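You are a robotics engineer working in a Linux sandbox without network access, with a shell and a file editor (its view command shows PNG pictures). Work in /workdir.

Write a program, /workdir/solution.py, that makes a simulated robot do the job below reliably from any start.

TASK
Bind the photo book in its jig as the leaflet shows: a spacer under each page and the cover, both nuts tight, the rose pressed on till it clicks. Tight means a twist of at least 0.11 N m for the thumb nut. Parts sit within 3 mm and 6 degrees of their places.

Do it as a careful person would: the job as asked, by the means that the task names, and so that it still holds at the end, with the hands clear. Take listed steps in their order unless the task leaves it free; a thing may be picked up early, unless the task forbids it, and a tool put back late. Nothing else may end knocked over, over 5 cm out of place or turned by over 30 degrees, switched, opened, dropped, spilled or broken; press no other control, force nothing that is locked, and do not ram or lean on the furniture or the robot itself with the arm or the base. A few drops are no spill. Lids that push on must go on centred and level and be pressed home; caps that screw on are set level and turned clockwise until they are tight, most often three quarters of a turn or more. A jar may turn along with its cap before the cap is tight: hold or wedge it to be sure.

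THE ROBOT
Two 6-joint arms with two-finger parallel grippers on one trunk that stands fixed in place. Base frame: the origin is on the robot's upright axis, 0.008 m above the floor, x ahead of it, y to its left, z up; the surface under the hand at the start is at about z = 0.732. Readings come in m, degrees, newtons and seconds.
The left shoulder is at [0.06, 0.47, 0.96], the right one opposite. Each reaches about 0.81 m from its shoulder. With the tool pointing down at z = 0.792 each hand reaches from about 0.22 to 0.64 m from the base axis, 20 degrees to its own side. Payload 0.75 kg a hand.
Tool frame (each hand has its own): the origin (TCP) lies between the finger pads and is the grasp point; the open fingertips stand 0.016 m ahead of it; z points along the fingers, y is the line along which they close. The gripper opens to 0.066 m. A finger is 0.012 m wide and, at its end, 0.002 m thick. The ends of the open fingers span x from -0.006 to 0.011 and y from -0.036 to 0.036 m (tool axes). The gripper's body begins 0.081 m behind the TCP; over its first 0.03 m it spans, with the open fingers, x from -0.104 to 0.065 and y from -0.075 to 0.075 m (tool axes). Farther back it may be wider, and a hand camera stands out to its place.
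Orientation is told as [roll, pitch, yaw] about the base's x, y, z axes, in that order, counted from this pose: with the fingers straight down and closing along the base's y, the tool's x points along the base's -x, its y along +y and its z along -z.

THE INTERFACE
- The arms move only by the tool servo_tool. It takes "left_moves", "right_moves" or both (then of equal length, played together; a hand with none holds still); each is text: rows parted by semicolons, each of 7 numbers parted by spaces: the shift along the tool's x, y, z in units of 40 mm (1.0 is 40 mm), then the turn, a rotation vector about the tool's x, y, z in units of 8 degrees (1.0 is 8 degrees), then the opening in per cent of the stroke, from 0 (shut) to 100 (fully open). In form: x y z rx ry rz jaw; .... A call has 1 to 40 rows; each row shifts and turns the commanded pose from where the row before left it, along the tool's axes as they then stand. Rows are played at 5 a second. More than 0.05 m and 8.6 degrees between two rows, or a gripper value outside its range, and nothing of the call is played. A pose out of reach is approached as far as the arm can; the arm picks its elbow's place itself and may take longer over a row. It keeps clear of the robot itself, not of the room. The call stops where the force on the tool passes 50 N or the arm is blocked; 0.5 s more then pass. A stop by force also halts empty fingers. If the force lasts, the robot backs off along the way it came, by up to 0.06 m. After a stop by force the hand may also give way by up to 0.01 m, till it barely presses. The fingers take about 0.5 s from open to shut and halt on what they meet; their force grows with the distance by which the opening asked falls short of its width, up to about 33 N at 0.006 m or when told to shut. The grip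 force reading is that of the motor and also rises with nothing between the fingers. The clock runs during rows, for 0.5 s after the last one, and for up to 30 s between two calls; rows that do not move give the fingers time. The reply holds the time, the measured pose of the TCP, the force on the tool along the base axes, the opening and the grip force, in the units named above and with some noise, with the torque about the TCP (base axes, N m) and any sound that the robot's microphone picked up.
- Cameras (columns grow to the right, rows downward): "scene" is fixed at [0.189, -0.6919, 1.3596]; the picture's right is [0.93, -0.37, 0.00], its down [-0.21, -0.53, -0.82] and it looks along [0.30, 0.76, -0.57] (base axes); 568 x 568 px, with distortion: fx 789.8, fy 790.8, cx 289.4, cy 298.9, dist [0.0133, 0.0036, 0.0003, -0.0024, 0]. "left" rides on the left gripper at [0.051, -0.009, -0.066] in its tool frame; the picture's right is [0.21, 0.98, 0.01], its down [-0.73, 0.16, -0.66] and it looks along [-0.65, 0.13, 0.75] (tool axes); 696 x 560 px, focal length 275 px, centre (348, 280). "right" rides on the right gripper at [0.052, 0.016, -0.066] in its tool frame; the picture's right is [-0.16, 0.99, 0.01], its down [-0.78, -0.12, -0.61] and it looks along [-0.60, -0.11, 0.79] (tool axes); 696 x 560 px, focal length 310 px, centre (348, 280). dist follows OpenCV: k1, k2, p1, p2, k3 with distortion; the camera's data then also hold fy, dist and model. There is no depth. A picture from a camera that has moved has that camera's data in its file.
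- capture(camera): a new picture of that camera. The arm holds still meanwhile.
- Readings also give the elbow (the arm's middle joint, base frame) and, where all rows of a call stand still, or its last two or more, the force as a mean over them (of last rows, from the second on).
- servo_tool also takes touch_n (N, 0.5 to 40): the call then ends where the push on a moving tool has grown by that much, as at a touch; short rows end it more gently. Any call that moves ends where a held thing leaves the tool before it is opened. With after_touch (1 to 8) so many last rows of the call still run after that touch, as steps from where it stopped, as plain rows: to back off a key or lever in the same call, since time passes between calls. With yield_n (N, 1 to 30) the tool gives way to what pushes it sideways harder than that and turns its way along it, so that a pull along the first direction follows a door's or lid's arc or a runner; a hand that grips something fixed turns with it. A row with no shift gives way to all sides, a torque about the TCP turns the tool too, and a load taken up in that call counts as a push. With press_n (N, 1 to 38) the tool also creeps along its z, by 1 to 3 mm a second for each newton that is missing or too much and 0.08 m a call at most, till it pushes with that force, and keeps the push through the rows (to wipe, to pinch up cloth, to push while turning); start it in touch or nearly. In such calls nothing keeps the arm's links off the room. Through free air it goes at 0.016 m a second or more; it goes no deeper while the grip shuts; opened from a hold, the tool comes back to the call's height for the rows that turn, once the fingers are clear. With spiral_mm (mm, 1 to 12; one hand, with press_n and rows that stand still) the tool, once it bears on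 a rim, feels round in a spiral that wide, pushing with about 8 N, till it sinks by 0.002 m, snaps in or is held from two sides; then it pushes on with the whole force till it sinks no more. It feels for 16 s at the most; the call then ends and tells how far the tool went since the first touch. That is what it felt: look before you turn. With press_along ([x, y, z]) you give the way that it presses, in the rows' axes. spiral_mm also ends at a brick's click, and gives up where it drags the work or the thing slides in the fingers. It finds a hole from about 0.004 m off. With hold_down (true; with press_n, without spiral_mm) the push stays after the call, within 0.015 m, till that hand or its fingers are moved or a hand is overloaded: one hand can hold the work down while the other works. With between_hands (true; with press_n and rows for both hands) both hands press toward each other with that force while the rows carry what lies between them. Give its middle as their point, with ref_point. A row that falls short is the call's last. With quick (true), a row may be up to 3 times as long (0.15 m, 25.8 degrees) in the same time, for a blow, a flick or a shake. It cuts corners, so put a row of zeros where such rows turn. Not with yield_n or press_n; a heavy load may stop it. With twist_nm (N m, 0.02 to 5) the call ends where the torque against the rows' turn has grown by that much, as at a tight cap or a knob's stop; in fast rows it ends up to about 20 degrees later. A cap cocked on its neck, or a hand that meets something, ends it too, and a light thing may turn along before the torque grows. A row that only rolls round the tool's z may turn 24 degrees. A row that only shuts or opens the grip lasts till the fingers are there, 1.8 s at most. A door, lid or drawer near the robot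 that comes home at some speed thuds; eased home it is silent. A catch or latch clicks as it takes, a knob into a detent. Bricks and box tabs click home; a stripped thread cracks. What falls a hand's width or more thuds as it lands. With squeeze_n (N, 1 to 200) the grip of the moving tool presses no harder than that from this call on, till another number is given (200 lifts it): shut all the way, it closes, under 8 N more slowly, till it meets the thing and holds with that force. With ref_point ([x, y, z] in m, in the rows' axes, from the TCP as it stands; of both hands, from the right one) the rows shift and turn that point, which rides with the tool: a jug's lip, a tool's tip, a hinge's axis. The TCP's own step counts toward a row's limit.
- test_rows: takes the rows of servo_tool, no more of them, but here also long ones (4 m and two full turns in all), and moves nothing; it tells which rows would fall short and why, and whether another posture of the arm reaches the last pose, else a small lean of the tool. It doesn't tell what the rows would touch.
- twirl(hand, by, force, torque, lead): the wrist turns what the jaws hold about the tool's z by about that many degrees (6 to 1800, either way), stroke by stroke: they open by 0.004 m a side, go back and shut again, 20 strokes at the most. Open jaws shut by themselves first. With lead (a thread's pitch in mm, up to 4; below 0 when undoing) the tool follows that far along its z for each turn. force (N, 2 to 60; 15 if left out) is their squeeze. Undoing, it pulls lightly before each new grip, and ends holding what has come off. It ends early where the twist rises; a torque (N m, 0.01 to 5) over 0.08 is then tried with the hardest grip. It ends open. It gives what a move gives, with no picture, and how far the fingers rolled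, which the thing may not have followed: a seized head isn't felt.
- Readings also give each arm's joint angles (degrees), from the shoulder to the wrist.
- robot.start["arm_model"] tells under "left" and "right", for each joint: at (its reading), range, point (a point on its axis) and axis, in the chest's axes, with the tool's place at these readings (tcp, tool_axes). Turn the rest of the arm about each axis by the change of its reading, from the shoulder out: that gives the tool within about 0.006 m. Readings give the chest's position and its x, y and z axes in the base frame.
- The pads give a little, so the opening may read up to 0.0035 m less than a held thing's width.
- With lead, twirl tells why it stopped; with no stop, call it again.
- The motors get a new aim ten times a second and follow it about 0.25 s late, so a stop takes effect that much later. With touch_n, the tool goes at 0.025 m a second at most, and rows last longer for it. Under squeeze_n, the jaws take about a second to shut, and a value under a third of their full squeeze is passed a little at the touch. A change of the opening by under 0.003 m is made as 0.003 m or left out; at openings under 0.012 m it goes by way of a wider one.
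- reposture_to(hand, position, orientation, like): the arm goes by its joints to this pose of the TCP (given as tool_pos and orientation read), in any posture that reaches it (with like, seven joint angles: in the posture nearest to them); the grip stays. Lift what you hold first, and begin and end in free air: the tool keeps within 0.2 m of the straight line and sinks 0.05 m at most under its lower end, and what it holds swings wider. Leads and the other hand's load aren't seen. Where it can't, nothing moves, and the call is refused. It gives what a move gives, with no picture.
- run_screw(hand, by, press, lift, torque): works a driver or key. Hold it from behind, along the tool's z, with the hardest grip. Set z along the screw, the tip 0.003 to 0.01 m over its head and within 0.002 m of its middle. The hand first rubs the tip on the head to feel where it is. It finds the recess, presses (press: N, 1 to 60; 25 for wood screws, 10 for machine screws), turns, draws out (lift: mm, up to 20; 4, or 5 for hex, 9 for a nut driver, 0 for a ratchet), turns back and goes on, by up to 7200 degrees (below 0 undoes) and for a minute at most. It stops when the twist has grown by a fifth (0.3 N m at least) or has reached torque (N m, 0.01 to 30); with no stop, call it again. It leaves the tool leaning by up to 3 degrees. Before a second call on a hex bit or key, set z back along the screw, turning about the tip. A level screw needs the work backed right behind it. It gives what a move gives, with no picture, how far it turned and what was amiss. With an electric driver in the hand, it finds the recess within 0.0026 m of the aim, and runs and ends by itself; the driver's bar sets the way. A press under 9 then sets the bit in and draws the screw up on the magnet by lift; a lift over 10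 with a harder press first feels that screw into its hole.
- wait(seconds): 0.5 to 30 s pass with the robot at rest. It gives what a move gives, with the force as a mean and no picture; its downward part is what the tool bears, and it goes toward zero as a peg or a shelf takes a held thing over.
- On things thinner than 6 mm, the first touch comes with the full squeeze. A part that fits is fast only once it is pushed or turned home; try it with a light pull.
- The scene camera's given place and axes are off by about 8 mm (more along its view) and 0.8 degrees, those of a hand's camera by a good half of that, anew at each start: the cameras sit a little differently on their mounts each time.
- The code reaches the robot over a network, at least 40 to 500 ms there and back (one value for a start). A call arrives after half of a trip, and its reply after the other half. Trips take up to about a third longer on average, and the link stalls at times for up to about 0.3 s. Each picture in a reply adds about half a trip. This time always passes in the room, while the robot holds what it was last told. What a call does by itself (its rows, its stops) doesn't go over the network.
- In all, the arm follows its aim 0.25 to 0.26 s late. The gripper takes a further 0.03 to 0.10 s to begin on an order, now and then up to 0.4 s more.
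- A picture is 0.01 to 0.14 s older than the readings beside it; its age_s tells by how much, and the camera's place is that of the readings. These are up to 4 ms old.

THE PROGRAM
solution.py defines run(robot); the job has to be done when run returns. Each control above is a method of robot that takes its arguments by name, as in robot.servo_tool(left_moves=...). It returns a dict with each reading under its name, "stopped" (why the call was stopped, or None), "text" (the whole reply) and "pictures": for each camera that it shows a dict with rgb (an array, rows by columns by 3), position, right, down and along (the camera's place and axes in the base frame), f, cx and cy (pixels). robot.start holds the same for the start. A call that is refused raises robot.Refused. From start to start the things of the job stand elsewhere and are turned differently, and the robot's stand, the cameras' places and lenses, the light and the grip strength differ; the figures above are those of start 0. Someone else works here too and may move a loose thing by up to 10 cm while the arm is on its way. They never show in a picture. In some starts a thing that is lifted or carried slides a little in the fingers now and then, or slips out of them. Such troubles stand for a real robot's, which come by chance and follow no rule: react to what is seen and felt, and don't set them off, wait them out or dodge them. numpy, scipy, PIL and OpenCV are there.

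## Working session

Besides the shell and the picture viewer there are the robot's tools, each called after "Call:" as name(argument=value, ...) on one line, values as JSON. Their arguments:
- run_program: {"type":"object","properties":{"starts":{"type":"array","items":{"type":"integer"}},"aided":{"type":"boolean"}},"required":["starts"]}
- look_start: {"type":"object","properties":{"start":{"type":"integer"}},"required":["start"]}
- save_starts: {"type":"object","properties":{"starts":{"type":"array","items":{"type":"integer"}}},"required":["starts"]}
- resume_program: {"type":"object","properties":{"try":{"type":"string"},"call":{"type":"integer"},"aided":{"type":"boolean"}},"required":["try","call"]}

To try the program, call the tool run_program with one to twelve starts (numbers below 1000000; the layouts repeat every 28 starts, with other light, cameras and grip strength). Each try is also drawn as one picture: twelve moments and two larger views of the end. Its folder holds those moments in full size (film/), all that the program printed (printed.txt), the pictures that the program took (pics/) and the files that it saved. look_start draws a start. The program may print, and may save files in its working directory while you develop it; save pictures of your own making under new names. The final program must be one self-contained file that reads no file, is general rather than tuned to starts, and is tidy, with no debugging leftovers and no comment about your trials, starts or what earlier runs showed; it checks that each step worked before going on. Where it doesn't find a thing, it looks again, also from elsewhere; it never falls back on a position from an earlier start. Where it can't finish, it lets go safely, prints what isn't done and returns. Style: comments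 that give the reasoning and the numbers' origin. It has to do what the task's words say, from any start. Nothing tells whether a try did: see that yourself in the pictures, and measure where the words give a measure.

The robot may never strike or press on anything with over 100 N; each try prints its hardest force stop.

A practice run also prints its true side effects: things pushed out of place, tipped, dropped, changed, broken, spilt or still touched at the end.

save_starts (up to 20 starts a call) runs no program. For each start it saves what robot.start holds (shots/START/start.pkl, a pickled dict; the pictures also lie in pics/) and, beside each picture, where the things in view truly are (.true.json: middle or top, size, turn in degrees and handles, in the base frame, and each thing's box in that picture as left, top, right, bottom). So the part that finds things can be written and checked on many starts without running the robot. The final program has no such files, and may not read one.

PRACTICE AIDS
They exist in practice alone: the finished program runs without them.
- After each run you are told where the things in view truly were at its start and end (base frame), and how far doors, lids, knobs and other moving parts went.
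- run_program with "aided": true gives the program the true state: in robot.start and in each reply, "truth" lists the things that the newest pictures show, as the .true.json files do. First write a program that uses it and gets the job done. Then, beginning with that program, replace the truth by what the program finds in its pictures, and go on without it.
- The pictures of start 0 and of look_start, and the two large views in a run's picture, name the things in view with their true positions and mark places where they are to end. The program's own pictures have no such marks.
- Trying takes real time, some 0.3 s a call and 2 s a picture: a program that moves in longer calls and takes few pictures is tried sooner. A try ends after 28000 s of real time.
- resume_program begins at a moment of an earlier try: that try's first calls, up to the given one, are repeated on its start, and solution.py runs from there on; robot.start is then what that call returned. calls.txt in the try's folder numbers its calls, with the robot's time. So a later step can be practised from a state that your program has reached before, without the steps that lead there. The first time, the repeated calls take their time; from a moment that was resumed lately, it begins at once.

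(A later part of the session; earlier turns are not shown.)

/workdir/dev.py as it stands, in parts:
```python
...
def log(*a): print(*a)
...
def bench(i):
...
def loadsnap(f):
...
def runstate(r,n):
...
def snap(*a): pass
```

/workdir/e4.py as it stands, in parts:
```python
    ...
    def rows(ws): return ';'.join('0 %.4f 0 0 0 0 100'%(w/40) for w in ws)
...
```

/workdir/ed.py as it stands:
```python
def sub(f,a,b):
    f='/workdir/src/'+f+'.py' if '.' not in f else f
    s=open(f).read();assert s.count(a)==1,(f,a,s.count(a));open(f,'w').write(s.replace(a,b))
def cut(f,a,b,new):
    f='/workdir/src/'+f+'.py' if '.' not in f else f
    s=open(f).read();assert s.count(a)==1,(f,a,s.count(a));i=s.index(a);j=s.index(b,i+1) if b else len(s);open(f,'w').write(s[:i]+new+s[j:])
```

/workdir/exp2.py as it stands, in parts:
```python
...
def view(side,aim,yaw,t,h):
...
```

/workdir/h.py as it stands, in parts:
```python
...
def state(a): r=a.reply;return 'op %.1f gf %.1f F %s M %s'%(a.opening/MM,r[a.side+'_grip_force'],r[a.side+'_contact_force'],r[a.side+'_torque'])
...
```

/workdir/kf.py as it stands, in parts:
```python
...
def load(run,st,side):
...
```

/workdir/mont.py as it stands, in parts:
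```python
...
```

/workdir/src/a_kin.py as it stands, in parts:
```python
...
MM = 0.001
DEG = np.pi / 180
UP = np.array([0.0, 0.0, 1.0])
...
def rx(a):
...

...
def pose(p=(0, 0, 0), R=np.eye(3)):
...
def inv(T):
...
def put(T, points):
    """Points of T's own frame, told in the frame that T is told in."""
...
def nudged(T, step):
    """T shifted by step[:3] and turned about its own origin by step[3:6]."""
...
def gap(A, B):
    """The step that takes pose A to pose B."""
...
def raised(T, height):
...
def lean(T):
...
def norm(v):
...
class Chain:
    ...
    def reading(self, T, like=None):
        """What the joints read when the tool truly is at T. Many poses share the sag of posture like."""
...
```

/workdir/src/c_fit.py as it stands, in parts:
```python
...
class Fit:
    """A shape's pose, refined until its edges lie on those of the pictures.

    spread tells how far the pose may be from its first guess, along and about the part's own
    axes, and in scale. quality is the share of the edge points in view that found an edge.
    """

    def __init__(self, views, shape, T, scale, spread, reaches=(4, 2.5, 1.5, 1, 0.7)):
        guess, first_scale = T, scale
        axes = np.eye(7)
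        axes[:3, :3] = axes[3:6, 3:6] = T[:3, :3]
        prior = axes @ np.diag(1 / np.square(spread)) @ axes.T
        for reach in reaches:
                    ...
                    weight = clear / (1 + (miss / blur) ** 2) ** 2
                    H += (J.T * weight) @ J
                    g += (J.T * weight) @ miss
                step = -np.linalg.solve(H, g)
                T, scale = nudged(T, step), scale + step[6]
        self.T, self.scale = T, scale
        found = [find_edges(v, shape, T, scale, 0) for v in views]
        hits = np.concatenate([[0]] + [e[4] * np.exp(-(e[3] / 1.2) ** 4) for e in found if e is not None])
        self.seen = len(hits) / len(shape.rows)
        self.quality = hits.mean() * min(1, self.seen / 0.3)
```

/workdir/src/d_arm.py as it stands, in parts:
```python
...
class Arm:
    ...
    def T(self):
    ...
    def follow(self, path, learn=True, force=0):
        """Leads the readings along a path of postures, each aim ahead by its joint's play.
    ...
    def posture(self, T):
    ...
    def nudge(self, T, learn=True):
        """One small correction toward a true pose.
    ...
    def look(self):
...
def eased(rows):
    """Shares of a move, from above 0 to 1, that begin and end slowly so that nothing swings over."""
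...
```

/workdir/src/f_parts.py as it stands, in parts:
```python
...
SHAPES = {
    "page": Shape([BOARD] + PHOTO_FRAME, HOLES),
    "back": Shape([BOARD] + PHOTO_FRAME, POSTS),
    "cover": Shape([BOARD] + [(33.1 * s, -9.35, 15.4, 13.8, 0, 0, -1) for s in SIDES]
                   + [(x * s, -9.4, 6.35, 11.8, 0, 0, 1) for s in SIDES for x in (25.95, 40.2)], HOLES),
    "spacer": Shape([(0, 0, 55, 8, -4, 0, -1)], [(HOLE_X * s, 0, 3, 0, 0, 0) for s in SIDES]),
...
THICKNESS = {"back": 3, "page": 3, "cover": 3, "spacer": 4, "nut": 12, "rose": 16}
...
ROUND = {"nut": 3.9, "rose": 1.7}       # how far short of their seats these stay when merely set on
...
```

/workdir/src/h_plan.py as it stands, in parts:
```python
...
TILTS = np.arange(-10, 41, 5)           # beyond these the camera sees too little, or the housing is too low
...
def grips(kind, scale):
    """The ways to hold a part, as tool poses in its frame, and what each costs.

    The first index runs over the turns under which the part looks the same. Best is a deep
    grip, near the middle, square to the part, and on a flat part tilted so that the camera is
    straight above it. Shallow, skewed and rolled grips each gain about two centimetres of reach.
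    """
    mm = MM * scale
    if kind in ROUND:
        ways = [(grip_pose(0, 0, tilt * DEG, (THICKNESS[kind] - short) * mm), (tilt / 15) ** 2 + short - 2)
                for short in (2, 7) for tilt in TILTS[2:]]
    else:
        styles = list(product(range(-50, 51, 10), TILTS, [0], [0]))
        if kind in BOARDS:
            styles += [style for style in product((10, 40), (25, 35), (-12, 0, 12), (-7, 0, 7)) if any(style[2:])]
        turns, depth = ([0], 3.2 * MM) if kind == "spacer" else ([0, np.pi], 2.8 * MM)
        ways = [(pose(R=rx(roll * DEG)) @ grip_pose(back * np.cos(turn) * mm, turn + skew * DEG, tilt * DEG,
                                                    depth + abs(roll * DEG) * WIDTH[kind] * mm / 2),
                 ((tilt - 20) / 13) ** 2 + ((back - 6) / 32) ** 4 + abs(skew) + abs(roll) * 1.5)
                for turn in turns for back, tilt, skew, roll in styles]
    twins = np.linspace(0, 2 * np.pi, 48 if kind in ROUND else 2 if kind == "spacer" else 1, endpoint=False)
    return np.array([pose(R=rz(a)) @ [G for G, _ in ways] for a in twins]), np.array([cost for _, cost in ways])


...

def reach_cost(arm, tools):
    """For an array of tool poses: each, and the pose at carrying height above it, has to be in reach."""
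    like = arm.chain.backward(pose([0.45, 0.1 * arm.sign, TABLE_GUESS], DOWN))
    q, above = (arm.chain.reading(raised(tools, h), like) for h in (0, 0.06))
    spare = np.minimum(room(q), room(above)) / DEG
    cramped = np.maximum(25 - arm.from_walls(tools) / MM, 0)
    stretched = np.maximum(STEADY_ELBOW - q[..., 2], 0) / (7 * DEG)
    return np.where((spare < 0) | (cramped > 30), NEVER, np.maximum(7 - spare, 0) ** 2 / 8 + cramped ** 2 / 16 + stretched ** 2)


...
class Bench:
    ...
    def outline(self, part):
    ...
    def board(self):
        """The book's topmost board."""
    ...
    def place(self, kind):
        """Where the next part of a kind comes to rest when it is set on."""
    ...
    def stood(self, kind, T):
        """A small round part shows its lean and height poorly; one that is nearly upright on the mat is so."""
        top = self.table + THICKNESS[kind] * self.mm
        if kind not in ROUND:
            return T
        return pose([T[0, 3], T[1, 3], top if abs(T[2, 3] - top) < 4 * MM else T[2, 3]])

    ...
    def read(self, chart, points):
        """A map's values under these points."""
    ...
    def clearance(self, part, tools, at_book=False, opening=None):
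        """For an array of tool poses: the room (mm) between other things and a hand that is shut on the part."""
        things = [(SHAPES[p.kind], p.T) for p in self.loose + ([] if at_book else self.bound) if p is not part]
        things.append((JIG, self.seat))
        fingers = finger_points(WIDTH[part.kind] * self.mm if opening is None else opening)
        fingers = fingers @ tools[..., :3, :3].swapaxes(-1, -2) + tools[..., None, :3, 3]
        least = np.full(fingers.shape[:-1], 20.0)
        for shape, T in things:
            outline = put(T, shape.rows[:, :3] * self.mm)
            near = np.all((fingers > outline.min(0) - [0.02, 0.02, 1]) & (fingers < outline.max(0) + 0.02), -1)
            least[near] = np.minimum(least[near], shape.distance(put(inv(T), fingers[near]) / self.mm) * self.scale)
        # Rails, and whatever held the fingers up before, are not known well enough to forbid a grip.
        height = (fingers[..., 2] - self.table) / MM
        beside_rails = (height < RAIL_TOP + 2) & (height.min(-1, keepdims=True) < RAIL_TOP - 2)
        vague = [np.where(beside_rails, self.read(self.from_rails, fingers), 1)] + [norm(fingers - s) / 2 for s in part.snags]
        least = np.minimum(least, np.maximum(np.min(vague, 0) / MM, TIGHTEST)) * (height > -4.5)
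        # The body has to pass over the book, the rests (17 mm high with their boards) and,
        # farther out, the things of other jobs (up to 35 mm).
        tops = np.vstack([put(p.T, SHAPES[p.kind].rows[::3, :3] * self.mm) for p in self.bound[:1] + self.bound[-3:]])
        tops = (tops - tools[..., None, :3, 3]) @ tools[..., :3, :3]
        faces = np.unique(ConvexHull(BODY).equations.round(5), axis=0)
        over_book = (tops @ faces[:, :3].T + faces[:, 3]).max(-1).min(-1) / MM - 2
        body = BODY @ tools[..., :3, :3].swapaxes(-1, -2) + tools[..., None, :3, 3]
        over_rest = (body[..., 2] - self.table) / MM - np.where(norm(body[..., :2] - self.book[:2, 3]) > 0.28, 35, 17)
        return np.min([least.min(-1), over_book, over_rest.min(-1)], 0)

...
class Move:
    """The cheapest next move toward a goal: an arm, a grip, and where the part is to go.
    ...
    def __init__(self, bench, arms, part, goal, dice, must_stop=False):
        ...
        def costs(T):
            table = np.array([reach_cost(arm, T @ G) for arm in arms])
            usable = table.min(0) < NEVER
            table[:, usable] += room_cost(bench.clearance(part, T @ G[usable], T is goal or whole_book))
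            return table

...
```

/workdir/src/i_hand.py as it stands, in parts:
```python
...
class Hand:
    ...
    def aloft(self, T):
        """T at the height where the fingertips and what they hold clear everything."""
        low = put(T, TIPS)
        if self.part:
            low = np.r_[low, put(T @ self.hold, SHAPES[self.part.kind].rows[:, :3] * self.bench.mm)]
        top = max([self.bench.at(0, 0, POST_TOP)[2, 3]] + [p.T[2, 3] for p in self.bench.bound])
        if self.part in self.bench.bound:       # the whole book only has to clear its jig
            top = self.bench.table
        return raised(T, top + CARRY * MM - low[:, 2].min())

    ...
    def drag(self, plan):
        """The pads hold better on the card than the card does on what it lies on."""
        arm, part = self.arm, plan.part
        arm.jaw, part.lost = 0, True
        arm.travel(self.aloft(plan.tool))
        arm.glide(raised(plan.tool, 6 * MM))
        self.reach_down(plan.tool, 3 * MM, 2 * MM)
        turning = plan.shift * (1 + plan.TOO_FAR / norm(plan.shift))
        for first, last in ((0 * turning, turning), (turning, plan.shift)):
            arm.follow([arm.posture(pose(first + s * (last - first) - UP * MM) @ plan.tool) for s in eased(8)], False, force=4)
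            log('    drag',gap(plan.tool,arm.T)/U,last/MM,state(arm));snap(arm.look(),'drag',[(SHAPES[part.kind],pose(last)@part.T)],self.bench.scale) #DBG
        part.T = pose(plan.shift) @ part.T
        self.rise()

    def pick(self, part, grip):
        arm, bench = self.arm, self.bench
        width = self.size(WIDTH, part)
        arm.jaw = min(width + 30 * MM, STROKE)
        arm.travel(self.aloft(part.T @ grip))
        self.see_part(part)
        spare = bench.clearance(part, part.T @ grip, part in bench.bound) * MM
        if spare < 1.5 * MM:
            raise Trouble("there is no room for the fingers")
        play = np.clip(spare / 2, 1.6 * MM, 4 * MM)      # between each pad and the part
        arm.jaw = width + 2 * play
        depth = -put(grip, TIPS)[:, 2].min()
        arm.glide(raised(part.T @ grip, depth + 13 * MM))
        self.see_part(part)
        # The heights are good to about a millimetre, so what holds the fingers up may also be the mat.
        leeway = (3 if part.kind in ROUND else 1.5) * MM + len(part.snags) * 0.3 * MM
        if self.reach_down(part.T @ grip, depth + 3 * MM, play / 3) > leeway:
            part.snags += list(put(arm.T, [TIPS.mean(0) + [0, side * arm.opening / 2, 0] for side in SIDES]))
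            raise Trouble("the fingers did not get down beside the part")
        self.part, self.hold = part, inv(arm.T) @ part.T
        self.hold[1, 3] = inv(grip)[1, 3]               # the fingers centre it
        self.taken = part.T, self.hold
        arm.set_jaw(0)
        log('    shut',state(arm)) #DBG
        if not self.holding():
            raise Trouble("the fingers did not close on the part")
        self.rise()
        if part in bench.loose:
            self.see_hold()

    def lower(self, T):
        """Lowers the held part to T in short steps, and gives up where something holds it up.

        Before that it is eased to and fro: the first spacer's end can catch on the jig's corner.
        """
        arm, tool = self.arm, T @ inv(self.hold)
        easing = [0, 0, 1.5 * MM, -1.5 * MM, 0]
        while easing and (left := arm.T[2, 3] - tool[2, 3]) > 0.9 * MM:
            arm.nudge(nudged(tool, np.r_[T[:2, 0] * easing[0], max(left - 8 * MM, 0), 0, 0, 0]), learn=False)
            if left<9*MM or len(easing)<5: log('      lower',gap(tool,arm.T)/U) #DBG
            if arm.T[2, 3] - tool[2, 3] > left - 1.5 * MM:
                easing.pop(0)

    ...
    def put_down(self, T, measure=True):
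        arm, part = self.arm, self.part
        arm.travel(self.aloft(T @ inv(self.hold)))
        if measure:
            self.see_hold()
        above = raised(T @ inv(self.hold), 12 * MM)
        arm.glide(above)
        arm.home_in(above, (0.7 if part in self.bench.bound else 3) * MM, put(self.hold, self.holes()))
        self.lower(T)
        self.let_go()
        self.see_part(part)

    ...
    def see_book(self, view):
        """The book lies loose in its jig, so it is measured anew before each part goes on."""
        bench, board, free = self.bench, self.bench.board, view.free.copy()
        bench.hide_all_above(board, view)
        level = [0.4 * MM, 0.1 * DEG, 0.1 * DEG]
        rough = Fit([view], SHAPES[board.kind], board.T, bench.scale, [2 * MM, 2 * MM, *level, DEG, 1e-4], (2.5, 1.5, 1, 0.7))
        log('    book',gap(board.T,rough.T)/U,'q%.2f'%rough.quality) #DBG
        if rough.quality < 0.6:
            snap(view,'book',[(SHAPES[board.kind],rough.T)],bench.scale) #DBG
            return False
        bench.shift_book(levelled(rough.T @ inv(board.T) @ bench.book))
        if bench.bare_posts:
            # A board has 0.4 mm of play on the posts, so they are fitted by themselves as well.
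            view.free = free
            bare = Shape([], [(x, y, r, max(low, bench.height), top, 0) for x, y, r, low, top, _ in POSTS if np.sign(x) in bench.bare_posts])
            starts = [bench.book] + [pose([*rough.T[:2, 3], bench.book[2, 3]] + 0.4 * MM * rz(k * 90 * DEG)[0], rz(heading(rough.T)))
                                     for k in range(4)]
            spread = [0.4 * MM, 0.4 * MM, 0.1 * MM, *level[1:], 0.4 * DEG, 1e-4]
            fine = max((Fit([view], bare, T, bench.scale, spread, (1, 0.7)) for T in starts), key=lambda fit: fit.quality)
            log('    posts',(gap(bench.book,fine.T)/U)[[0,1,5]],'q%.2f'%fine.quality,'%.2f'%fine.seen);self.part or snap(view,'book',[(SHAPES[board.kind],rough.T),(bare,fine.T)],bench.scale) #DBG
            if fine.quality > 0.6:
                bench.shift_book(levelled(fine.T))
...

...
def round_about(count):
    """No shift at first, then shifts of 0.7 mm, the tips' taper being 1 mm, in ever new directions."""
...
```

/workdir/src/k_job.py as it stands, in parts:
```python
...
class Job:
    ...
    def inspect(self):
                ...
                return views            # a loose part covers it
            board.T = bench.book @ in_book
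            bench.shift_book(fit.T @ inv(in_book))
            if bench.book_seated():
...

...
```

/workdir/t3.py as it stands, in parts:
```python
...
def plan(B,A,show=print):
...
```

```bash
cd /workdir && python - <<'E'
from ed import *
# stretch counts more at the book
sub('h_plan','''def reach_cost(arm, tools):
    """For an array of tool poses: each, and the pose at carrying height above it, has to be in reach."""''','''def reach_cost(arm, tools, fine=False):
    """For an array of tool poses: each, and the pose at carrying height above it, has to be in reach.

    A stretched arm is less exact, which counts all the more in fine work.
    """''')
sub('h_plan','/ (7 * DEG)\n','/ ((3.5 if fine else 7) * DEG)\n')
sub('h_plan','[reach_cost(arm, T @ G) for arm in arms]','[reach_cost(arm, T @ G, T is goal) for arm in arms]')
sub('h_plan','for short in (2, 7) for tilt in TILTS[2:]]','for short in (2, 7) for tilt in (*TILTS[2:], 44, 48)]')
sub('h_plan','''        # The body has to pass over the book, the rests (17 mm high with their boards) and,
        # farther out, the things of other jobs (up to 35 mm).
        tops = np.vstack([put(p.T, SHAPES[p.kind].rows[::3, :3] * self.mm) for p in self.bound[:1] + self.bound[-3:]])''','''        # Where the mat is not bare, the body has to pass over the book, the rests (17 mm high
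        # with their boards) and, farther out, the things of other jobs (up to 35 mm).
        standing = self.bound[:1] + self.bound[-3:] + [p for p in self.loose if p.kind in ROUND]
        tops = np.vstack([self.outline(p)[::3] for p in standing])''')
sub('h_plan','''        over_rest = (body[..., 2] - self.table) / MM - np.where(norm(body[..., :2] - self.book[:2, 3]) > 0.28, 35, 17)
''','''        ground = np.select([self.read(self.spare, body) > 20 * MM, norm(body[..., :2] - self.book[:2, 3]) < 0.28], [1, 17], 35)
        over_rest = (body[..., 2] - self.table) / MM - ground
''')
sub('h_plan','''        """A small round part shows its lean and height poorly; one that is nearly upright on the mat is so."""
        top = self.table + THICKNESS[kind] * self.mm
''','''        """A strip shows its roll poorly, and a round part its lean and height: what is nearly level is so."""
        top = self.table + THICKNESS[kind] * self.mm
        if kind == "spacer" and abs(T[2, 1]) < 7 * DEG:
            return T @ pose(R=rx(-T[2, 1]))
''')
sub('i_hand','len(part.snags) * 0.3 * MM','len(part.snags) * 0.6 * MM')
sub('i_hand','''        turning = plan.shift * (1 + plan.TOO_FAR / norm(plan.shift))
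        for first, last in ((0 * turning, turning), (turning, plan.shift)):
            arm.follow([arm.posture(pose(first + s * (last - first) - UP * MM) @ plan.tool) for s in eased(8)], False, force=4)
            log('    drag',gap(plan.tool,arm.T)/U,last/MM,state(arm));snap(arm.look(),'drag',[(SHAPES[part.kind],pose(last)@part.T)],self.bench.scale) #DBG
''','''        # A hand that bears down trails its aim by a centimetre, so each stretch is made up for once.
        aim = -UP * MM
        for goal in np.repeat([plan.shift * (1 + plan.TOO_FAR / norm(plan.shift)), plan.shift], [2, 3], 0):
            left = (goal - gap(plan.tool, arm.T)[:3]) * [1, 1, 0]
            arm.follow([arm.posture(pose(aim + s * left) @ plan.tool) for s in eased(6)], False, force=4)
            aim = aim + left
            log('    drag',gap(plan.tool,arm.T)/U,goal/MM,state(arm)) #DBG
''')
sub('i_hand','''        rough = Fit([view], SHAPES[board.kind], board.T, bench.scale, [2 * MM, 2 * MM, *level, DEG, 1e-4], (2.5, 1.5, 1, 0.7))
''','''
        def board_near(T):
            return Fit([view], SHAPES[board.kind], T, bench.scale, [2 * MM, 2 * MM, *level, DEG, 1e-4], (2.5, 1.5, 1, 0.7))

        rough = board_near(board.T)
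        if rough.quality < 0.6:         # a stretched arm may be a centimetre from where it is reckoned
            rough = max((board_near(board.T @ pose(np.array([x, y, 0]) * MM)) for x in range(-10, 11, 5) for y in (-4, 0, 4)),
                        key=lambda fit: fit.quality)
''')
E
cat > t.py <<'E'
from dev import *
import re
n=0
for d in sorted(glob.glob('runs/03[23]*')):
    L=open(d+'/log.txt').read().split('\n');at=None;k=0
    for i,l in enumerate(L):
        if 'SAVED' in l: at=int(l.split()[2][2:]);k=0
        if at is not None and '  book' in l and float(l.split('q')[-1])<.6 and k<2:
            k+=1
            try: v,name,Ts,sc=loadsnap(f'{d}/s{int(l.split()[0]):03d}.pkl')
            except: continue
            raw=pickle.load(open(f'{d}/s{int(l.split()[0]):03d}.pkl','rb'))[0];v.free=raw['free']
            B,A=runstate(d[5:],at);T=B.board.T;sh=SHAPES[B.board.kind]
            if abs(T[2,3]-Ts[0][2,3])>2*MM: continue
            F=sorted([Fit([v],sh,T@pose(np.array([x,y,0])*MM),sc,[2*MM,2*MM,.4*MM,.1*DEG,.1*DEG,DEG,1e-4],(2.5,1.5,1,.7)) for x in range(-10,11,5) for y in(-4,0,4)],key=lambda f:-f.quality)
            f2=[f for f in F if norm(gap(f.T,F[0].T)[:2])>2*MM][0]
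            print(d[5:],at,l.split()[0],l.split()[-1],'%.2f %.2f seen %.2f'%(F[0].quality,f2.quality,F[0].seen),(gap(T,F[0].T)/U)[[0,1,5]].round(1))
E
python t.py
```

```text
032_start16 0 22 q0.53 0.52 0.42 seen 0.20 [-2.4 -4.1 -0.6]
032_start16 0 24 q0.57 0.57 0.42 seen 0.19 [-1.2 -1.4 -0.6]
032_start3 1 13 q0.00 0.00 0.00 seen 0.00 [-3.7 10.1  0. ]
032_start3 1 15 q0.00 0.00 0.00 seen 0.00 [-3.7 10.1  0. ]
032_start3 3 31 q0.00 0.00 0.00 seen 0.00 [-3.7 10.1  0. ]
032_start3 3 33 q0.00 0.00 0.00 seen 0.00 [-3.7 10.1  0. ]
032_start3 5 49 q0.00 0.00 0.00 seen 0.00 [-3.7 10.1  0. ]
032_start3 5 51 q0.00 0.00 0.00 seen 0.00 [-3.7 10.1  0. ]
032_start3 7 67 q0.00 0.00 0.00 seen 0.00 [-3.6 10.1  0. ]
032_start3 7 69 q0.00 0.00 0.00 seen 0.02 [-4.4 -9.8  0. ]
032_start3 9 93 q0.00 0.00 0.00 seen 0.00 [-3.7 10.1  0. ]
032_start3 9 95 q0.00 0.09 0.08 seen 0.05 [ 4.5 -3.7 -0.1]
032_start3 11 172 q0.50 0.50 0.33 seen 0.16 [ 0.   0.5 -0. ]
032_start3 11 174 q0.52 0.52 0.33 seen 0.16 [0.1 0.3 0.2]
032_start32 1 25 q0.00 0.00 0.00 seen 0.00 [-4.5  9.8  0. ]
032_start32 1 27 q0.00 0.00 0.00 seen 0.00 [-4.5  9.8  0. ]
032_start32 3 55 q0.17 0.35 0.35 seen 0.16 [-3.2 10.3 -0. ]
032_start32 3 57 q0.18 0.34 0.34 seen 0.14 [ 2.9 10.5 -0.2]
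032_start32 5 76 q0.00 0.00 0.00 seen 0.00 [-4.5  9.8  0. ]
032_start32 5 78 q0.00 0.03 0.03 seen 0.04 [5.  5.2 0.2]
032_start32 7 94 q0.00 0.00 0.00 seen 0.00 [-4.4  9.8  0. ]
032_start32 7 96 q0.00 0.04 0.04 seen 0.04 [ 3.6 -4.9  0.7]
032_start32 8 126 q0.35 0.51 0.49 seen 0.29 [ 3.7  4.7 -0.4]
032_start32 8 128 q0.33 0.35 0.34 seen 0.25 [-3.7  0.2  0.3]
032_start33 1 16 q0.00 0.00 0.00 seen 0.00 [-4.7  9.7  0. ]
032_start33 1 18 q0.00 0.00 0.00 seen 0.00 [-4.7  9.7  0. ]
032_start33 2 33 q0.53 0.53 0.41 seen 0.17 [ 0.3  0.1 -0.2]
032_start33 3 43 q0.00 0.00 0.00 seen 0.00 [-4.6  9.7  0. ]
032_start33 3 45 q0.00 0.00 0.00 seen 0.00 [-4.6  9.7  0. ]
032_start33 5 61 q0.00 0.00 0.00 seen 0.00 [-4.7  9.7  0. ]
032_start33 5 63 q0.00 0.07 0.07 seen 0.04 [ 3.8  0.3 -0.1]
032_start33 6 73 q0.59 0.59 0.49 seen 0.21 [1.  0.5 0.2]
032_start33 6 75 q0.51 0.53 0.41 seen 0.17 [0.8 0.5 0.2]
032_start33 7 84 q0.00 0.00 0.00 seen 0.00 [-4.6  9.7  0. ]
032_start33 7 86 q0.00 0.00 0.00 seen 0.00 [-4.6  9.7  0. ]
032_start33 9 102 q0.00 0.00 0.00 seen 0.00 [-4.6  9.7  0. ]
032_start33 9 104 q0.00 0.04 0.03 seen 0.09 [ 4.1 10.8  0.3]
032_start33 11 187 q0.53 0.53 0.39 seen 0.17 [0.4 0.4 0.1]
032_start33 11 189 q0.55 0.55 0.38 seen 0.17 [0.2 0.4 0. ]
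032_start39 1 29 q0.00 0.00 0.00 seen 0.00 [-3.2 10.3  0. ]
032_start39 1 31 q0.00 0.00 0.00 seen 0.00 [-3.2 10.3  0. ]
032_start39 3 63 q0.00 0.00 0.00 seen 0.00 [-3.2 10.3  0. ]
032_start39 3 65 q0.00 0.00 0.00 seen 0.00 [-3.2 10.3  0. ]
032_start39 5 86 q0.00 0.07 0.07 seen 0.04 [ 3.3 -8.2  0.2]
032_start39 5 88 q0.00 0.07 0.02 seen 0.04 [-4.6 -7.4  0.1]
032_start39 7 109 q0.00 0.00 0.00 seen 0.00 [-3.2 10.3  0. ]
032_start39 7 111 q0.00 0.00 0.00 seen 0.00 [-3.2 10.3  0. ]
032_start39 9 135 q0.00 0.00 0.00 seen 0.00 [-3.2 10.3  0. ]
032_start39 9 137 q0.00 0.01 0.00 seen 0.06 [ 5.   9.4 -0. ]
032_start43 1 13 q0.00 0.00 0.00 seen 0.00 [-3.1 10.3  0. ]
032_start43 1 15 q0.00 0.00 0.00 seen 0.00 [-3.1 10.3  0. ]
032_start43 3 36 q0.00 0.00 0.00 seen 0.00 [-3.  10.3  0. ]
032_start43 3 38 q0.00 0.00 0.00 seen 0.00 [-3.  10.3  0. ]
032_start43 5 54 q0.00 0.09 0.09 seen 0.05 [-2.5  9.7 -0.2]
032_start43 5 56 q0.00 0.11 0.09 seen 0.05 [4.6 8.9 0. ]
032_start43 7 72 q0.00 0.00 0.00 seen 0.00 [-3.1 10.3  0. ]
032_start43 7 74 q0.00 0.00 0.00 seen 0.00 [-3.1 10.3  0. ]
032_start43 9 90 q0.00 0.00 0.00 seen 0.00 [-3.1 10.3  0. ]
032_start43 9 92 q0.00 0.07 0.06 seen 0.08 [ 7.  10.  -0.2]
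032_start45 1 13 q0.00 0.00 0.00 seen 0.00 [-4.7  9.7  0. ]
032_start45 1 15 q0.00 0.00 0.00 seen 0.00 [-4.7  9.7  0. ]
032_start45 3 31 q0.00 0.00 0.00 seen 0.00 [-4.7  9.7  0. ]
032_start45 3 33 q0.00 0.05 0.05 seen 0.04 [ 3.8  5.3 -0.1]
032_start45 5 49 q0.00 0.00 0.00 seen 0.00 [-4.7  9.7  0. ]
032_start45 5 51 q0.00 0.06 0.06 seen 0.05 [ 4.7 -9.7 -0. ]
032_start45 7 67 q0.00 0.06 0.06 seen 0.04 [ 3.8 -4.7 -0.6]
032_start45 7 69 q0.00 0.06 0.05 seen 0.04 [3.8 0.3 0.3]
032_start45 9 85 q0.00 0.00 0.00 seen 0.00 [-4.6  9.7  0. ]
032_start45 9 87 q0.00 0.11 0.10 seen 0.05 [ 4.2  0.5 -0. ]
032_start6 1 13 q0.00 0.00 0.00 seen 0.00 [-3.8 10.1  0. ]
032_start6 1 15 q0.00 0.00 0.00 seen 0.00 [-3.8 10.1  0. ]
032_start6 3 34 q0.00 0.00 0.00 seen 0.00 [-3.8 10.1  0. ]
032_start6 3 36 q0.00 0.00 0.00 seen 0.00 [-3.8 10.1  0. ]
032_start6 5 60 q0.00 0.00 0.00 seen 0.00 [-3.8 10.1  0. ]
032_start6 5 62 q0.00 0.00 0.00 seen 0.00 [-3.8 10.1  0. ]
032_start6 7 83 q0.00 0.00 0.00 seen 0.00 [-3.8 10.1  0. ]
032_start6 7 85 q0.00 0.00 0.00 seen 0.00 [-3.8 10.1  0. ]
032_start6 9 122 q0.00 0.00 0.00 seen 0.00 [-3.8 10.1  0. ]
032_start6 9 124 q0.00 0.07 0.06 seen 0.09 [ 3.1 -9.2 -0. ]
032_start9 1 13 q0.00 0.00 0.00 seen 0.00 [-5.   9.5  0. ]
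032_start9 1 15 q0.00 0.00 0.00 seen 0.00 [-5.   9.5  0. ]
032_start9 3 31 q0.00 0.00 0.00 seen 0.00 [-5.1  9.5  0. ]
032_start9 3 33 q0.00 0.00 0.00 seen 0.00 [-5.1  9.5  0. ]
032_start9 5 49 q0.00 0.00 0.00 seen 0.00 [-5.1  9.5  0. ]
032_start9 5 51 q0.00 0.00 0.00 seen 0.00 [-5.1  9.5  0. ]
032_start9 7 80 q0.00 0.00 0.00 seen 0.00 [-5.1  9.5  0. ]
032_start9 7 82 q0.00 0.00 0.00 seen 0.00 [-5.1  9.5  0. ]
032_start9 9 98 q0.00 0.00 0.00 seen 0.00 [-5.1  9.5  0. ]
032_start9 9 100 q0.00 0.00 0.00 seen 0.00 [-5.1  9.5  0. ]
033_start1 1 13 q0.00 0.00 0.00 seen 0.00 [-5.1  9.5  0. ]
033_start1 1 15 q0.00 0.11 0.11 seen 0.04 [ 3.8 10.5  0.4]
033_start1 2 26 q0.41 0.42 0.32 seen 0.15 [ 0.4 -0.1 -0.5]
033_start1 2 28 q0.54 0.51 0.37 seen 0.18 [ 0.3  0.1 -0. ]
033_start1 3 48 q0.00 0.00 0.00 seen 0.00 [-5.   9.5  0. ]
033_start1 3 50 q0.00 0.11 0.11 seen 0.05 [3.8 9.  0.9]
033_start1 5 70 q0.00 0.00 0.00 seen 0.00 [-5.2  9.5  0. ]
033_start1 5 72 q0.00 0.00 0.00 seen 0.00 [-5.2  9.5  0. ]
033_start1 7 100 q0.00 0.00 0.00 seen 0.00 [-5.2  9.4  0. ]
033_start1 7 102 q0.00 0.05 0.05 seen 0.05 [ 4.1  5.6 -0.1]
033_start1 9 118 q0.00 0.00 0.00 seen 0.00 [-5.2  9.4  0. ]
033_start1 9 120 q0.00 0.04 0.04 seen 0.05 [ 4.1  5.5 -0.4]
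033_start10 1 28 q0.00 0.00 0.00 seen 0.00 [-3.  10.3  0. ]
033_start10 1 30 q0.00 0.06 0.06 seen 0.04 [5.8 4.5 0.3]
033_start10 3 46 q0.00 0.00 0.00 seen 0.00 [-3.  10.3  0. ]
033_start10 3 48 q0.00 0.07 0.07 seen 0.04 [ 4.5 -9.5  0.5]
033_start10 5 71 q0.00 0.00 0.00 seen 0.00 [-3.  10.3  0. ]
033_start10 5 73 q0.00 0.05 0.05 seen 0.04 [ 4.5 -0.4  0.3]
033_start10 7 97 q0.00 0.01 0.01 seen 0.04 [ 2.9 -9.8 -0.1]
033_start10 7 99 q0.00 0.08 0.07 seen 0.09 [  2.6 -10.5  -0.4]
033_start10 9 120 q0.00 0.07 0.07 seen 0.08 [ 4.2 -9.7 -0. ]
033_start10 9 122 q0.00 0.07 0.07 seen 0.04 [ 3.2 -3.6  0.2]
033_start13 1 23 q0.00 0.07 0.07 seen 0.04 [ 3.  11.2  0.1]
033_start13 1 25 q0.00 0.07 0.07 seen 0.04 [ 3.6 11.5  0.1]
033_start13 3 48 q0.00 0.00 0.00 seen 0.00 [-4.6  9.7  0. ]
033_start13 3 50 q0.00 0.00 0.00 seen 0.00 [-4.6  9.7  0. ]
033_start13 5 66 q0.00 0.02 0.02 seen 0.04 [ 3.3 10.4  0.2]
033_start13 5 68 q0.00 0.03 0.02 seen 0.04 [-0.6  9.4 -0.2]
033_start13 7 84 q0.00 0.00 0.00 seen 0.00 [-4.6  9.8  0. ]
033_start13 7 86 q0.00 0.07 0.05 seen 0.05 [ 6.1  6.3 -0.2]
033_start13 9 116 q0.00 0.00 0.00 seen 0.00 [-4.6  9.8  0. ]
033_start13 9 118 q0.00 0.09 0.09 seen 0.05 [ 5.2 -0.7  0.5]
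033_start16 1 31 q0.00 0.06 0.06 seen 0.04 [  4.9 -10.    0. ]
033_start16 1 33 q0.00 0.07 0.07 seen 0.04 [  5.  -10.1  -0. ]
033_start16 2 41 q0.52 0.52 0.40 seen 0.18 [ 0.2 -1.3 -0.6]
033_start16 2 45 q0.58 0.57 0.51 seen 0.20 [ 0.2 -0.9 -0. ]
033_start16 3 50 q0.30 0.78 0.61 seen 0.53 [-2.3 -8.5 -0.9]
033_start16 3 59 q0.00 0.00 0.00 seen 0.00 [-4.9  9.6  0. ]
033_start16 5 103 q0.00 0.09 0.08 seen 0.05 [ -4.6 -11.2   0.1]
033_start16 5 105 q0.00 0.10 0.09 seen 0.09 [ 5.7 -9.9  0.1]
033_start16 6 108 q0.57 0.83 0.57 seen 0.76 [-1.9 -6.  -0.8]
033_start16 6 117 q0.18 0.63 0.47 seen 0.25 [-1.7 -7.1 -0.9]
033_start16 7 194 q0.26 0.82 0.56 seen 0.54 [ -3.7 -11.8  -1.2]
033_start16 7 203 q0.00 0.00 0.00 seen 0.00 [-4.9  9.6  0. ]
033_start28 1 13 q0.00 0.00 0.00 seen 0.00 [-4.6  9.7  0. ]
033_start28 1 15 q0.00 0.00 0.00 seen 0.00 [-4.6  9.7  0. ]
033_start28 3 31 q0.00 0.00 0.00 seen 0.00 [-4.6  9.7  0. ]
033_start28 3 33 q0.00 0.00 0.00 seen 0.00 [-4.6  9.7  0. ]
033_start28 4 44 q0.55 0.55 0.41 seen 0.22 [ 0.1 -0.3  0.1]
033_start28 5 54 q0.00 0.00 0.00 seen 0.00 [-4.6  9.7  0. ]
033_start28 5 56 q0.00 0.04 0.03 seen 0.05 [ 3.1  5.4 -0.1]
033_start28 7 78 q0.00 0.00 0.00 seen 0.00 [-4.6  9.7  0. ]
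033_start28 7 80 q0.00 0.03 0.03 seen 0.04 [ 3.5  0.2 -0.1]
033_start28 9 105 q0.00 0.04 0.03 seen 0.08 [ 2.7 10.5  0.3]
033_start28 9 107 q0.00 0.03 0.03 seen 0.08 [ 3.   8.5 -0.3]
033_start30 1 13 q0.00 0.00 0.00 seen 0.00 [-4.1 10.   0. ]
033_start30 1 15 q0.00 0.00 0.00 seen 0.00 [-4.1 10.   0. ]
033_start30 3 31 q0.00 0.00 0.00 seen 0.00 [-4.2  9.9  0. ]
033_start30 3 33 q0.00 0.00 0.00 seen 0.00 [-4.2  9.9  0. ]
033_start30 4 41 q0.59 0.59 0.45 seen 0.18 [ 0.2  0.1 -0.2]
033_start30 5 56 q0.00 0.00 0.00 seen 0.00 [-4.1  9.9  0. ]
033_start30 5 58 q0.00 0.00 0.00 seen 0.00 [-4.1  9.9  0. ]
033_start30 7 78 q0.00 0.00 0.00 seen 0.00 [-4.3  9.9  0. ]
033_start30 7 80 q0.00 0.01 0.01 seen 0.04 [  5.1 -10.2   0.2]
033_start30 9 96 q0.00 0.00 0.00 seen 0.00 [-4.1 10.   0. ]
033_start30 9 98 q0.00 0.01 0.01 seen 0.04 [-3.9 -9.9  0. ]
033_start36 0 5 q0.55 0.56 0.49 seen 0.17 [ 0.3 -0.2  0.3]
033_start36 1 21 q0.00 0.00 0.00 seen 0.00 [-4.3  9.9  0. ]
033_start36 1 23 q0.00 0.00 0.00 seen 0.00 [-4.3  9.9  0. ]
033_start36 3 43 q0.00 0.00 0.00 seen 0.00 [-4.3  9.9  0. ]
033_start36 3 45 q0.00 0.00 0.00 seen 0.00 [-4.3  9.9  0. ]
033_start36 4 68 q0.58 0.59 0.46 seen 0.22 [-0.3  0.1  0. ]
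033_start36 5 80 q0.00 0.00 0.00 seen 0.00 [-4.3  9.9  0. ]
033_start36 5 82 q0.00 0.01 0.01 seen 0.04 [ -3.7 -10.7   0. ]
033_start36 7 129 q0.00 0.07 0.05 seen 0.08 [4.2 9.6 0.2]
033_start36 7 131 q0.00 0.06 0.05 seen 0.08 [ 3.4 10.1 -0.3]
033_start36 9 151 q0.00 0.02 0.02 seen 0.04 [-4.3  8.8  0.1]
033_start36 9 153 q0.00 0.08 0.05 seen 0.09 [3.9 5.4 0.2]
033_start38 1 28 q0.00 0.00 0.00 seen 0.00 [-3.1 10.3  0. ]
033_start38 1 30 q0.00 0.00 0.00 seen 0.00 [-3.1 10.3  0. ]
033_start38 3 46 q0.00 0.00 0.00 seen 0.00 [-3.1 10.3  0. ]
033_start38 3 48 q0.00 0.00 0.00 seen 0.00 [-3.1 10.3  0. ]
033_start38 5 70 q0.00 0.00 0.00 seen 0.00 [-3.1 10.3  0. ]
033_start38 5 72 q0.00 0.00 0.00 seen 0.00 [-3.1 10.3  0. ]
033_start38 7 115 q0.00 0.00 0.00 seen 0.00 [-3.  10.3  0. ]
033_start38 7 117 q0.00 0.01 0.01 seen 0.01 [ 3.5 -5.4 -0. ]
033_start38 9 138 q0.00 0.00 0.00 seen 0.00 [-3.  10.3  0. ]
033_start38 9 140 q0.00 0.03 0.03 seen 0.05 [ 4.5  4.6 -0. ]
033_start40 0 5 q0.56 0.56 0.36 seen 0.19 [-0.   0.1  0. ]
033_start40 1 19 q0.00 0.06 0.06 seen 0.04 [  4.2 -10.5   0. ]
033_start40 1 21 q0.00 0.06 0.06 seen 0.04 [  4.2 -10.4  -0.1]
033_start40 3 40 q0.00 0.00 0.00 seen 0.00 [-4.3  9.9  0. ]
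033_start40 3 42 q0.00 0.07 0.07 seen 0.04 [ -3.8 -10.1  -0.1]
033_start40 5 62 q0.00 0.00 0.00 seen 0.00 [-4.3  9.9  0. ]
033_start40 5 64 q0.00 0.00 0.00 seen 0.00 [-4.3  9.9  0. ]
033_start40 7 80 q0.00 0.00 0.00 seen 0.00 [-4.3  9.9  0. ]
033_start40 7 82 q0.00 0.00 0.00 seen 0.02 [  0.1 -10.   -0. ]
033_start40 9 98 q0.00 0.00 0.00 seen 0.00 [-4.2  9.9  0. ]
033_start40 9 100 q0.00 0.09 0.08 seen 0.05 [5.3 0.1 0.1]
033_start40 11 205 q0.57 0.58 0.39 seen 0.18 [-0.5  0.5 -0.4]
033_start40 11 207 q0.49 0.50 0.32 seen 0.16 [-1.1 -0.5  0. ]
033_start41 1 68 q0.00 0.00 0.00 seen 0.00 [-4.6  9.7  0. ]
033_start41 1 70 q0.00 0.00 0.00 seen 0.00 [-4.6  9.7  0. ]
033_start41 3 86 q0.00 0.00 0.00 seen 0.00 [-4.7  9.7  0. ]
033_start41 3 88 q0.00 0.00 0.00 seen 0.00 [-4.7  9.7  0. ]
033_start41 5 104 q0.00 0.00 0.00 seen 0.00 [-4.6  9.7  0. ]
033_start41 5 106 q0.00 0.00 0.00 seen 0.04 [ 3.3 10.4 -0. ]
033_start41 6 116 q0.47 0.87 0.65 seen 0.51 [-1.9 -0.3 -0. ]
033_start41 7 117 q0.43 0.85 0.65 seen 0.51 [-2.2 -0.2 -0.2]
033_start41 7 126 q0.00 0.00 0.00 seen 0.00 [-4.7  9.7  0. ]
033_start41 9 147 q0.00 0.00 0.00 seen 0.00 [-4.7  9.7  0. ]
033_start41 9 149 q0.00 0.00 0.00 seen 0.00 [-4.7  9.7  0. ]
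033_start43 1 13 q0.00 0.00 0.00 seen 0.00 [-3.1 10.3  0. ]
033_start43 1 15 q0.00 0.00 0.00 seen 0.00 [-3.1 10.3  0. ]
033_start43 3 36 q0.00 0.00 0.00 seen 0.00 [-3.1 10.3  0. ]
033_start43 3 38 q0.00 0.00 0.00 seen 0.00 [-3.1 10.3  0. ]
033_start43 5 54 q0.00 0.10 0.09 seen 0.05 [ 4.2  9.1 -0.1]
033_start43 5 56 q0.00 0.10 0.09 seen 0.05 [ 5.4  8.7 -0.1]
033_start43 7 72 q0.00 0.00 0.00 seen 0.00 [-3.1 10.3  0. ]
033_start43 7 74 q0.00 0.00 0.00 seen 0.03 [-3.1 10.3  0. ]
033_start43 9 90 q0.00 0.00 0.00 seen 0.00 [-3.1 10.3  0. ]
033_start43 9 92 q0.00 0.08 0.07 seen 0.05 [ 5.1 -2.1 -0.2]
033_start60 0 2 q0.40 0.48 0.48 seen 0.93 [-0.3  5.1 -0.3]
033_start60 1 33 q0.00 0.00 0.00 seen 0.00 [-4.4  9.8  0. ]
033_start60 1 35 q0.00 0.00 0.00 seen 0.00 [-4.4  9.8  0. ]
033_start60 3 60 q0.00 0.00 0.00 seen 0.00 [-4.4  9.8  0. ]
033_start60 3 62 q0.00 0.00 0.00 seen 0.00 [-4.4  9.8  0. ]
033_start60 5 78 q0.00 0.00 0.00 seen 0.00 [-4.4  9.8  0. ]
033_start60 5 80 q0.00 0.00 0.00 seen 0.00 [-4.4  9.8  0. ]
```

```bash
cd /workdir && python - <<'E'
from ed import *
sub('c_fit','''        self.seen = len(hits) / len(shape.rows)
        self.quality = hits.mean() * min(1, self.seen / 0.3)''','''        self.seen = len(hits) / len(shape.rows) #DBG
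        self.matched = hits.mean()
        self.quality = self.matched * min(1, len(hits) / len(shape.rows) / 0.3)''')
sub('c_fit','''axes, and in scale. quality is the share of the edge points in view that found an edge.''','''axes, and in scale. matched is the share of the edge points in view that found an edge;
    quality is the same, but less if little of the shape is in view.''')
cut('i_hand','        if rough.quality < 0.6:         # a stretched',"        log('    book'",'''        if 0.12 < rough.quality < 0.75:
            # It is in view, but not just there: a stretched arm may be off by a centimetre.
            best = max((board_near(board.T @ pose(np.array([x, y, 0]) * MM)) for x in range(-10, 11, 5) for y in (-4, 0, 4)),
                       key=lambda fit: fit.quality)
            rough = best if best.matched > 0.72 and best.quality > rough.quality + 0.08 else rough
''')
sub('i_hand','''        Before that it is eased to and fro: the first spacer's end can catch on the jig's corner.
''','''        Before that it is eased to and fro: the first spacer's end can catch on the jig's corner,
        and so can any side of the whole book.
''')
sub('i_hand','''        easing = [0, 0, 1.5 * MM, -1.5 * MM, 0]
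''','''        easing = [T[:3, 0] * x * MM for x in (0, 0, 1.5, -1.5, 0)]
        if self.part in self.bench.bound:
            easing += [round_about(k) * (3 + k / 3) for k in range(1, 13)]
''')
sub('i_hand','''arm.nudge(nudged(tool, np.r_[T[:2, 0] * easing[0], max(left - 8 * MM, 0), 0, 0, 0]), learn=False)''','''arm.nudge(pose(easing[0] + UP * max(left - stride, 0)) @ tool, learn=False)''')
sub('i_hand','''        if self.part in self.bench.bound:
            easing += [round_about(k) * (3 + k / 3) for k in range(1, 13)]
''','''        if self.part in self.bench.bound:
            stride, easing = 3 * MM, easing + [round_about(k) * (3 + k / 3) for k in range(1, 13)]
''')
sub('i_hand','''        arm, tool = self.arm, T @ inv(self.hold)
''','''        arm, tool, stride = self.arm, T @ inv(self.hold), 8 * MM
''')
sub('i_hand','''above = raised(T @ inv(self.hold), 12 * MM)''','''above = raised(T @ inv(self.hold), 10 * MM)''')
sub('k_job','''            board.T = bench.book @ in_book
''','''            board.T, board.snags = bench.book @ in_book, board.snags[-2:]
''')
E
sed -n '/def see_book/,/return False/p' src/i_hand.py; cat inj.py | head -12; cat t3.py | head -50
```

```text
    def see_book(self, view):
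        """The book lies loose in its jig, so it is measured anew before each part goes on."""
        bench, board, free = self.bench, self.bench.board, view.free.copy()
        bench.hide_all_above(board, view)
        level = [0.4 * MM, 0.1 * DEG, 0.1 * DEG]

        def board_near(T):
            return Fit([view], SHAPES[board.kind], T, bench.scale, [2 * MM, 2 * MM, *level, DEG, 1e-4], (2.5, 1.5, 1, 0.7))

        rough = board_near(board.T)
        if 0.12 < rough.quality < 0.75:
            # It is in view, but not just there: a stretched arm may be off by a centimetre.
            best = max((board_near(board.T @ pose(np.array([x, y, 0]) * MM)) for x in range(-10, 11, 5) for y in (-4, 0, 4)),
                       key=lambda fit: fit.quality)
            rough = best if best.matched > 0.72 and best.quality > rough.quality + 0.08 else rough
        log('    book',gap(board.T,rough.T)/U,'q%.2f'%rough.quality) #DBG
        if rough.quality < 0.6:
            snap(view,'book',[(SHAPES[board.kind],rough.T)],bench.scale) #DBG
            return False

# dev fault injection
PLAN={4:{'unseat':{0:(.006,.005,.1),3:(-.007,.003,-.12),6:(.008,-.004,.15)}},
      11:{'drop':{0:0,1:0,2:.5,3:.4,9:0,10:0,11:.4,12:0}},
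      15:{'lift':1}}
INJ={}
_keep=keep
def keep(job,views):
    _keep(job,views);B=job.bench
    def d(i):
        b=pickle.load(open(f'/workdir/cal/bench{i}.pkl','rb'));return norm(b['book'][:2,3]-B.book[:2,3])+np.mean([min(norm(T[:2,3]-p.T[:2,3]) for n,T in b['loose'] if n==p.name) for p in B.loose])
    i=min(range(18),key=d);INJ.update(PLAN.get(i,{}));log('LAYOUT',i,'%.3f'%d(i),INJ)
from dev import *
def plan(B,A,show=print):
    o='';names=['spacer','pink','spacer','blue','spacer','yellow','spacer','green','spacer','cover','nut','nut','rose'];dice=np.random.default_rng(0)
    F=B.with_stack(names[:11])
    for p in F.loose:
        c=Move(F,A,p,F.place(p.kind),dice).cost
        if c>40: m=Move(B,A,p,F.place(p.kind),dice,True);o+=' early(%.0f)%s%.0f'%(c,p.name[0],m.cost);p.T=m.to
    for name in names:
        k=kind_of(name);goal=B.place(k);o+=' '+name[0]
        for n in range(5):
            ms=[Move(B,A,p,goal,dice) for p in B.loose if p.name==name]
            if not ms: o+='?';break
            m=min(ms,key=lambda m:m.cost)
            if k=='spacer' and m.cost>40:
                s=min([Shove(B,A,p) for p in B.loose if p.name==name],key=lambda m:m.cost);o+='(%.0f)shove%s%.0f t%.0f '%(m.cost,s.arm.side[0].upper(),s.cost,180-lean(s.tool)/DEG)
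                s.part.T=pose(s.shift*.75)@s.part.T
                if s.part.leans: s.part.T=levelled(pose(s.shift*.5)@s.part.T);s.part.T[2,3]=B.table+.004
                continue
            if k in BOARDS and m.cost>40:
                s=Drag(B,A,m.part)
                if s.cost<min(m.cost,NEVER):
                    o+='(%.0f)drag%s%.0f t%.0f %s'%(m.cost,s.arm.side[0].upper(),s.cost,180-lean(s.tool)/DEG,s.shift/MM);s.part.T=pose(s.shift)@s.part.T;s.part.shoves+=1
                    for p in B.loose:
                        while p is not s.part and p.kind in BOARDS and SHAPES[p.kind].distance(put(inv(p.T),B.outline(s.part))/B.mm).min()<10: p.T=pose(s.shift/10)@p.T
                    continue
            o+='%s%.0f'%(m.arm.side[0].upper(),m.cost)
            if m.stop and m.cost<NEVER: m.part.T=m.to@m.twin;o+='>'
            else: B.loose.remove(m.part);break
        B.bound.append(Part(name,goal))
    return o
if __name__=='__main__':
  for i in map(int,sys.argv[2:]):
    t=time.time()
    if sys.argv[1]=='new':
        ch,V,X=cal(i);B=Bench(V,X)
        pickle.dump(dict(B.__dict__,loose=[(p.name,p.T) for p in B.loose],bound=[(p.name,p.T) for p in B.bound],errors=[c.errors for c in ch]),open(f'cal/bench{i}.pkl','wb'))
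    else: ch,V=loadviews(f'cal/{i}.pkl');B=bench(i)
    print(f'{i:2d} {len(B.loose)} %.0fs'%(time.time()-t),plan(B,fakearms(ch)),flush=True)
```

```bash
cd /workdir && cat > t.py <<'E'
from dev import *
dice=np.random.default_rng(0)
def sh(B,A,p):
    t=time.time();m=Move(B,A,p,B.place(p.kind),dice)
    print(p.name,(p.T[:2,3]/MM).round(),m.arm.side,'%.1f'%m.cost,m.stop,'tilt %.0f u %.0f'%(180-lean(m.grip)/DEG,m.grip[0,3]/MM),(m.arm.chain.reading(p.T@m.grip)/DEG).round(),(m.arm.chain.reading(m.to@m.twin@m.grip)/DEG).round(),'%.1fs'%(time.time()-t))
B,A=runstate('033_start30',11);p=[p for p in B.loose if p.kind=='nut'][0];sh(B,A,p)
for xy in ((.635,-.01),(.62,.03),(.64,.06),(.60,0),(.57,.04),(.56,.0)): p.T[:2,3]=xy;sh(B,A,p)
B,A=runstate('033_start16',6)
for p in B.loose: sh(B,A,p)
E
python t.py; python t3.py old 0 1 2 7 8 10 12 14 16 | cut -c1-200
```

```text
nut [621. -10.] right 47.3 False tilt 44 u -7 [ 38.  67.  45.  11.  25. 163.] [  56.   61.   48.  -33.   34. -134.] 1.5s
nut [635. -10.] left 1000.5 False tilt 5 u 4 [-40.  78.  11.  -1.  94. -38.] [-42.  58.  43.   4.  73. 162.] 0.0s
nut [620.  30.] left 1000.5 False tilt 5 u 4 [-38.  78.  11.  -1.  94. -36.] [-42.  58.  43.   4.  73. 162.] 0.0s
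nut [640.  60.] left 17.5 False tilt 40 u -6 [ -32.   67.   43.  -23.   33. -141.] [-28.  60.  50. -40.  71. -80.] 0.0s
nut [600.   0.] right 18.3 False tilt 40 u -6 [ 38.  68.  42.  17.  33. 153.] [  53.   62.   46.  -18.   35. -154.] 0.0s
nut [570.  40.] left 16.1 False tilt 25 u -6 [-44.  64.  43.  13.  49. 155.] [-33.  59.  45. -24.  72. -92.] 0.1s
nut [560.   0.] right 21.4 False tilt 40 u -3 [ 36.  65.  47.  38.  41. 117.] [  53.   62.   46.  -18.   35. -154.] 0.1s
green [542. 220.] left 0.5 False tilt 20 u -15 [-34.  63.  44.  12.  80.  53.] [ -38.   62.   43.  -21.   58. -130.] 0.1s
cover [442. 221.] left 0.1 False tilt 20 u -24 [-41.  47.  76.  11.  67.  40.] [ -37.   60.   47.  -21.   56. -128.] 0.1s
spacer [357.  -5.] left 4.5 False tilt 35 u 1 [-67.  48.  80.  40.  42.  73.] [ -35.   63.   47.  -38.   47. -115.] 0.0s
spacer [ 371. -110.] right 14.3 True tilt 30 u 37 [39. 62. 53. 16. 87. 30.] [ 48.  59.  59.  25.  42. 117.] 1.1s
nut [619. 209.] left 8.0 False tilt 30 u -1 [-15.  61.  52. -37.  55. -99.] [-46.  62.  45.   6.  41. 158.] 0.1s
nut [611.  47.] left 11.5 False tilt 35 u -7 [-38.  64.  48.   5.  30. 163.] [ -39.   61.   49.  -30.   38. -137.] 0.0s
rose [474. -65.] right 5.8 False tilt 25 u -6 [  52.   50.   77.  -33.   37. -119.] [ 47.  63.  44.   2.  48. 163.] 0.1s
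 0 13 0s  sR0 pR0 sR0 bL0 sR0 yL0 sR0 gR0 sL7 cL2 nR1 nR8 rR12
 1 13 0s  sL0 pR2 sL4 bR14>R2 sL5 yL0 s(1000)shoveR24 t0 L7 gL0 sL0 cL0 nR4 nL0 rR8
 2 13 0s  sL0 pL0 sL0 bR2 sL0 yL0 sL0 gR2 sL0 cR2 nR6 nL16 rL2
 7 13 0s  sL0 pL0 sL0 bL0 sL0 yR12>L0 sL0 gL0 sL0 cL0 nL1 nL16 rL2
 8 13 0s  sL11 pL3 sR19>L7 bR4 sR14 yR6 sL32>L7 gL2 sL9 cL2 nR8 nL5 rR6
10 13 0s  sR0 p(128)dragL27 t15 [-23.84   7.54   0.  ]R24>R0 sR0 bR0 sR0 yR0 s(1000)shoveR24 t0 R3 gR2 sR0 cL13>R1 nR1 nR10 rR0
12 13 0s  sL0 pR19>R7 sL0 bL0 sL0 yL2 sL0 gL0 sL1 cL0 nR8 nR21>L1 rR8
14 13 0s  sR0 pL0 sL0 bR0 sR0 yR0 sR0 gL0 sL0 cL0 nL4 nR6 rR2
16 13 0s  early(1002)n29 sL1 pR22>R10 sL3 bL19 sL2 yR7 sL5 gL1 sR13>L0 cL0 nL8 nL17 rR6
```

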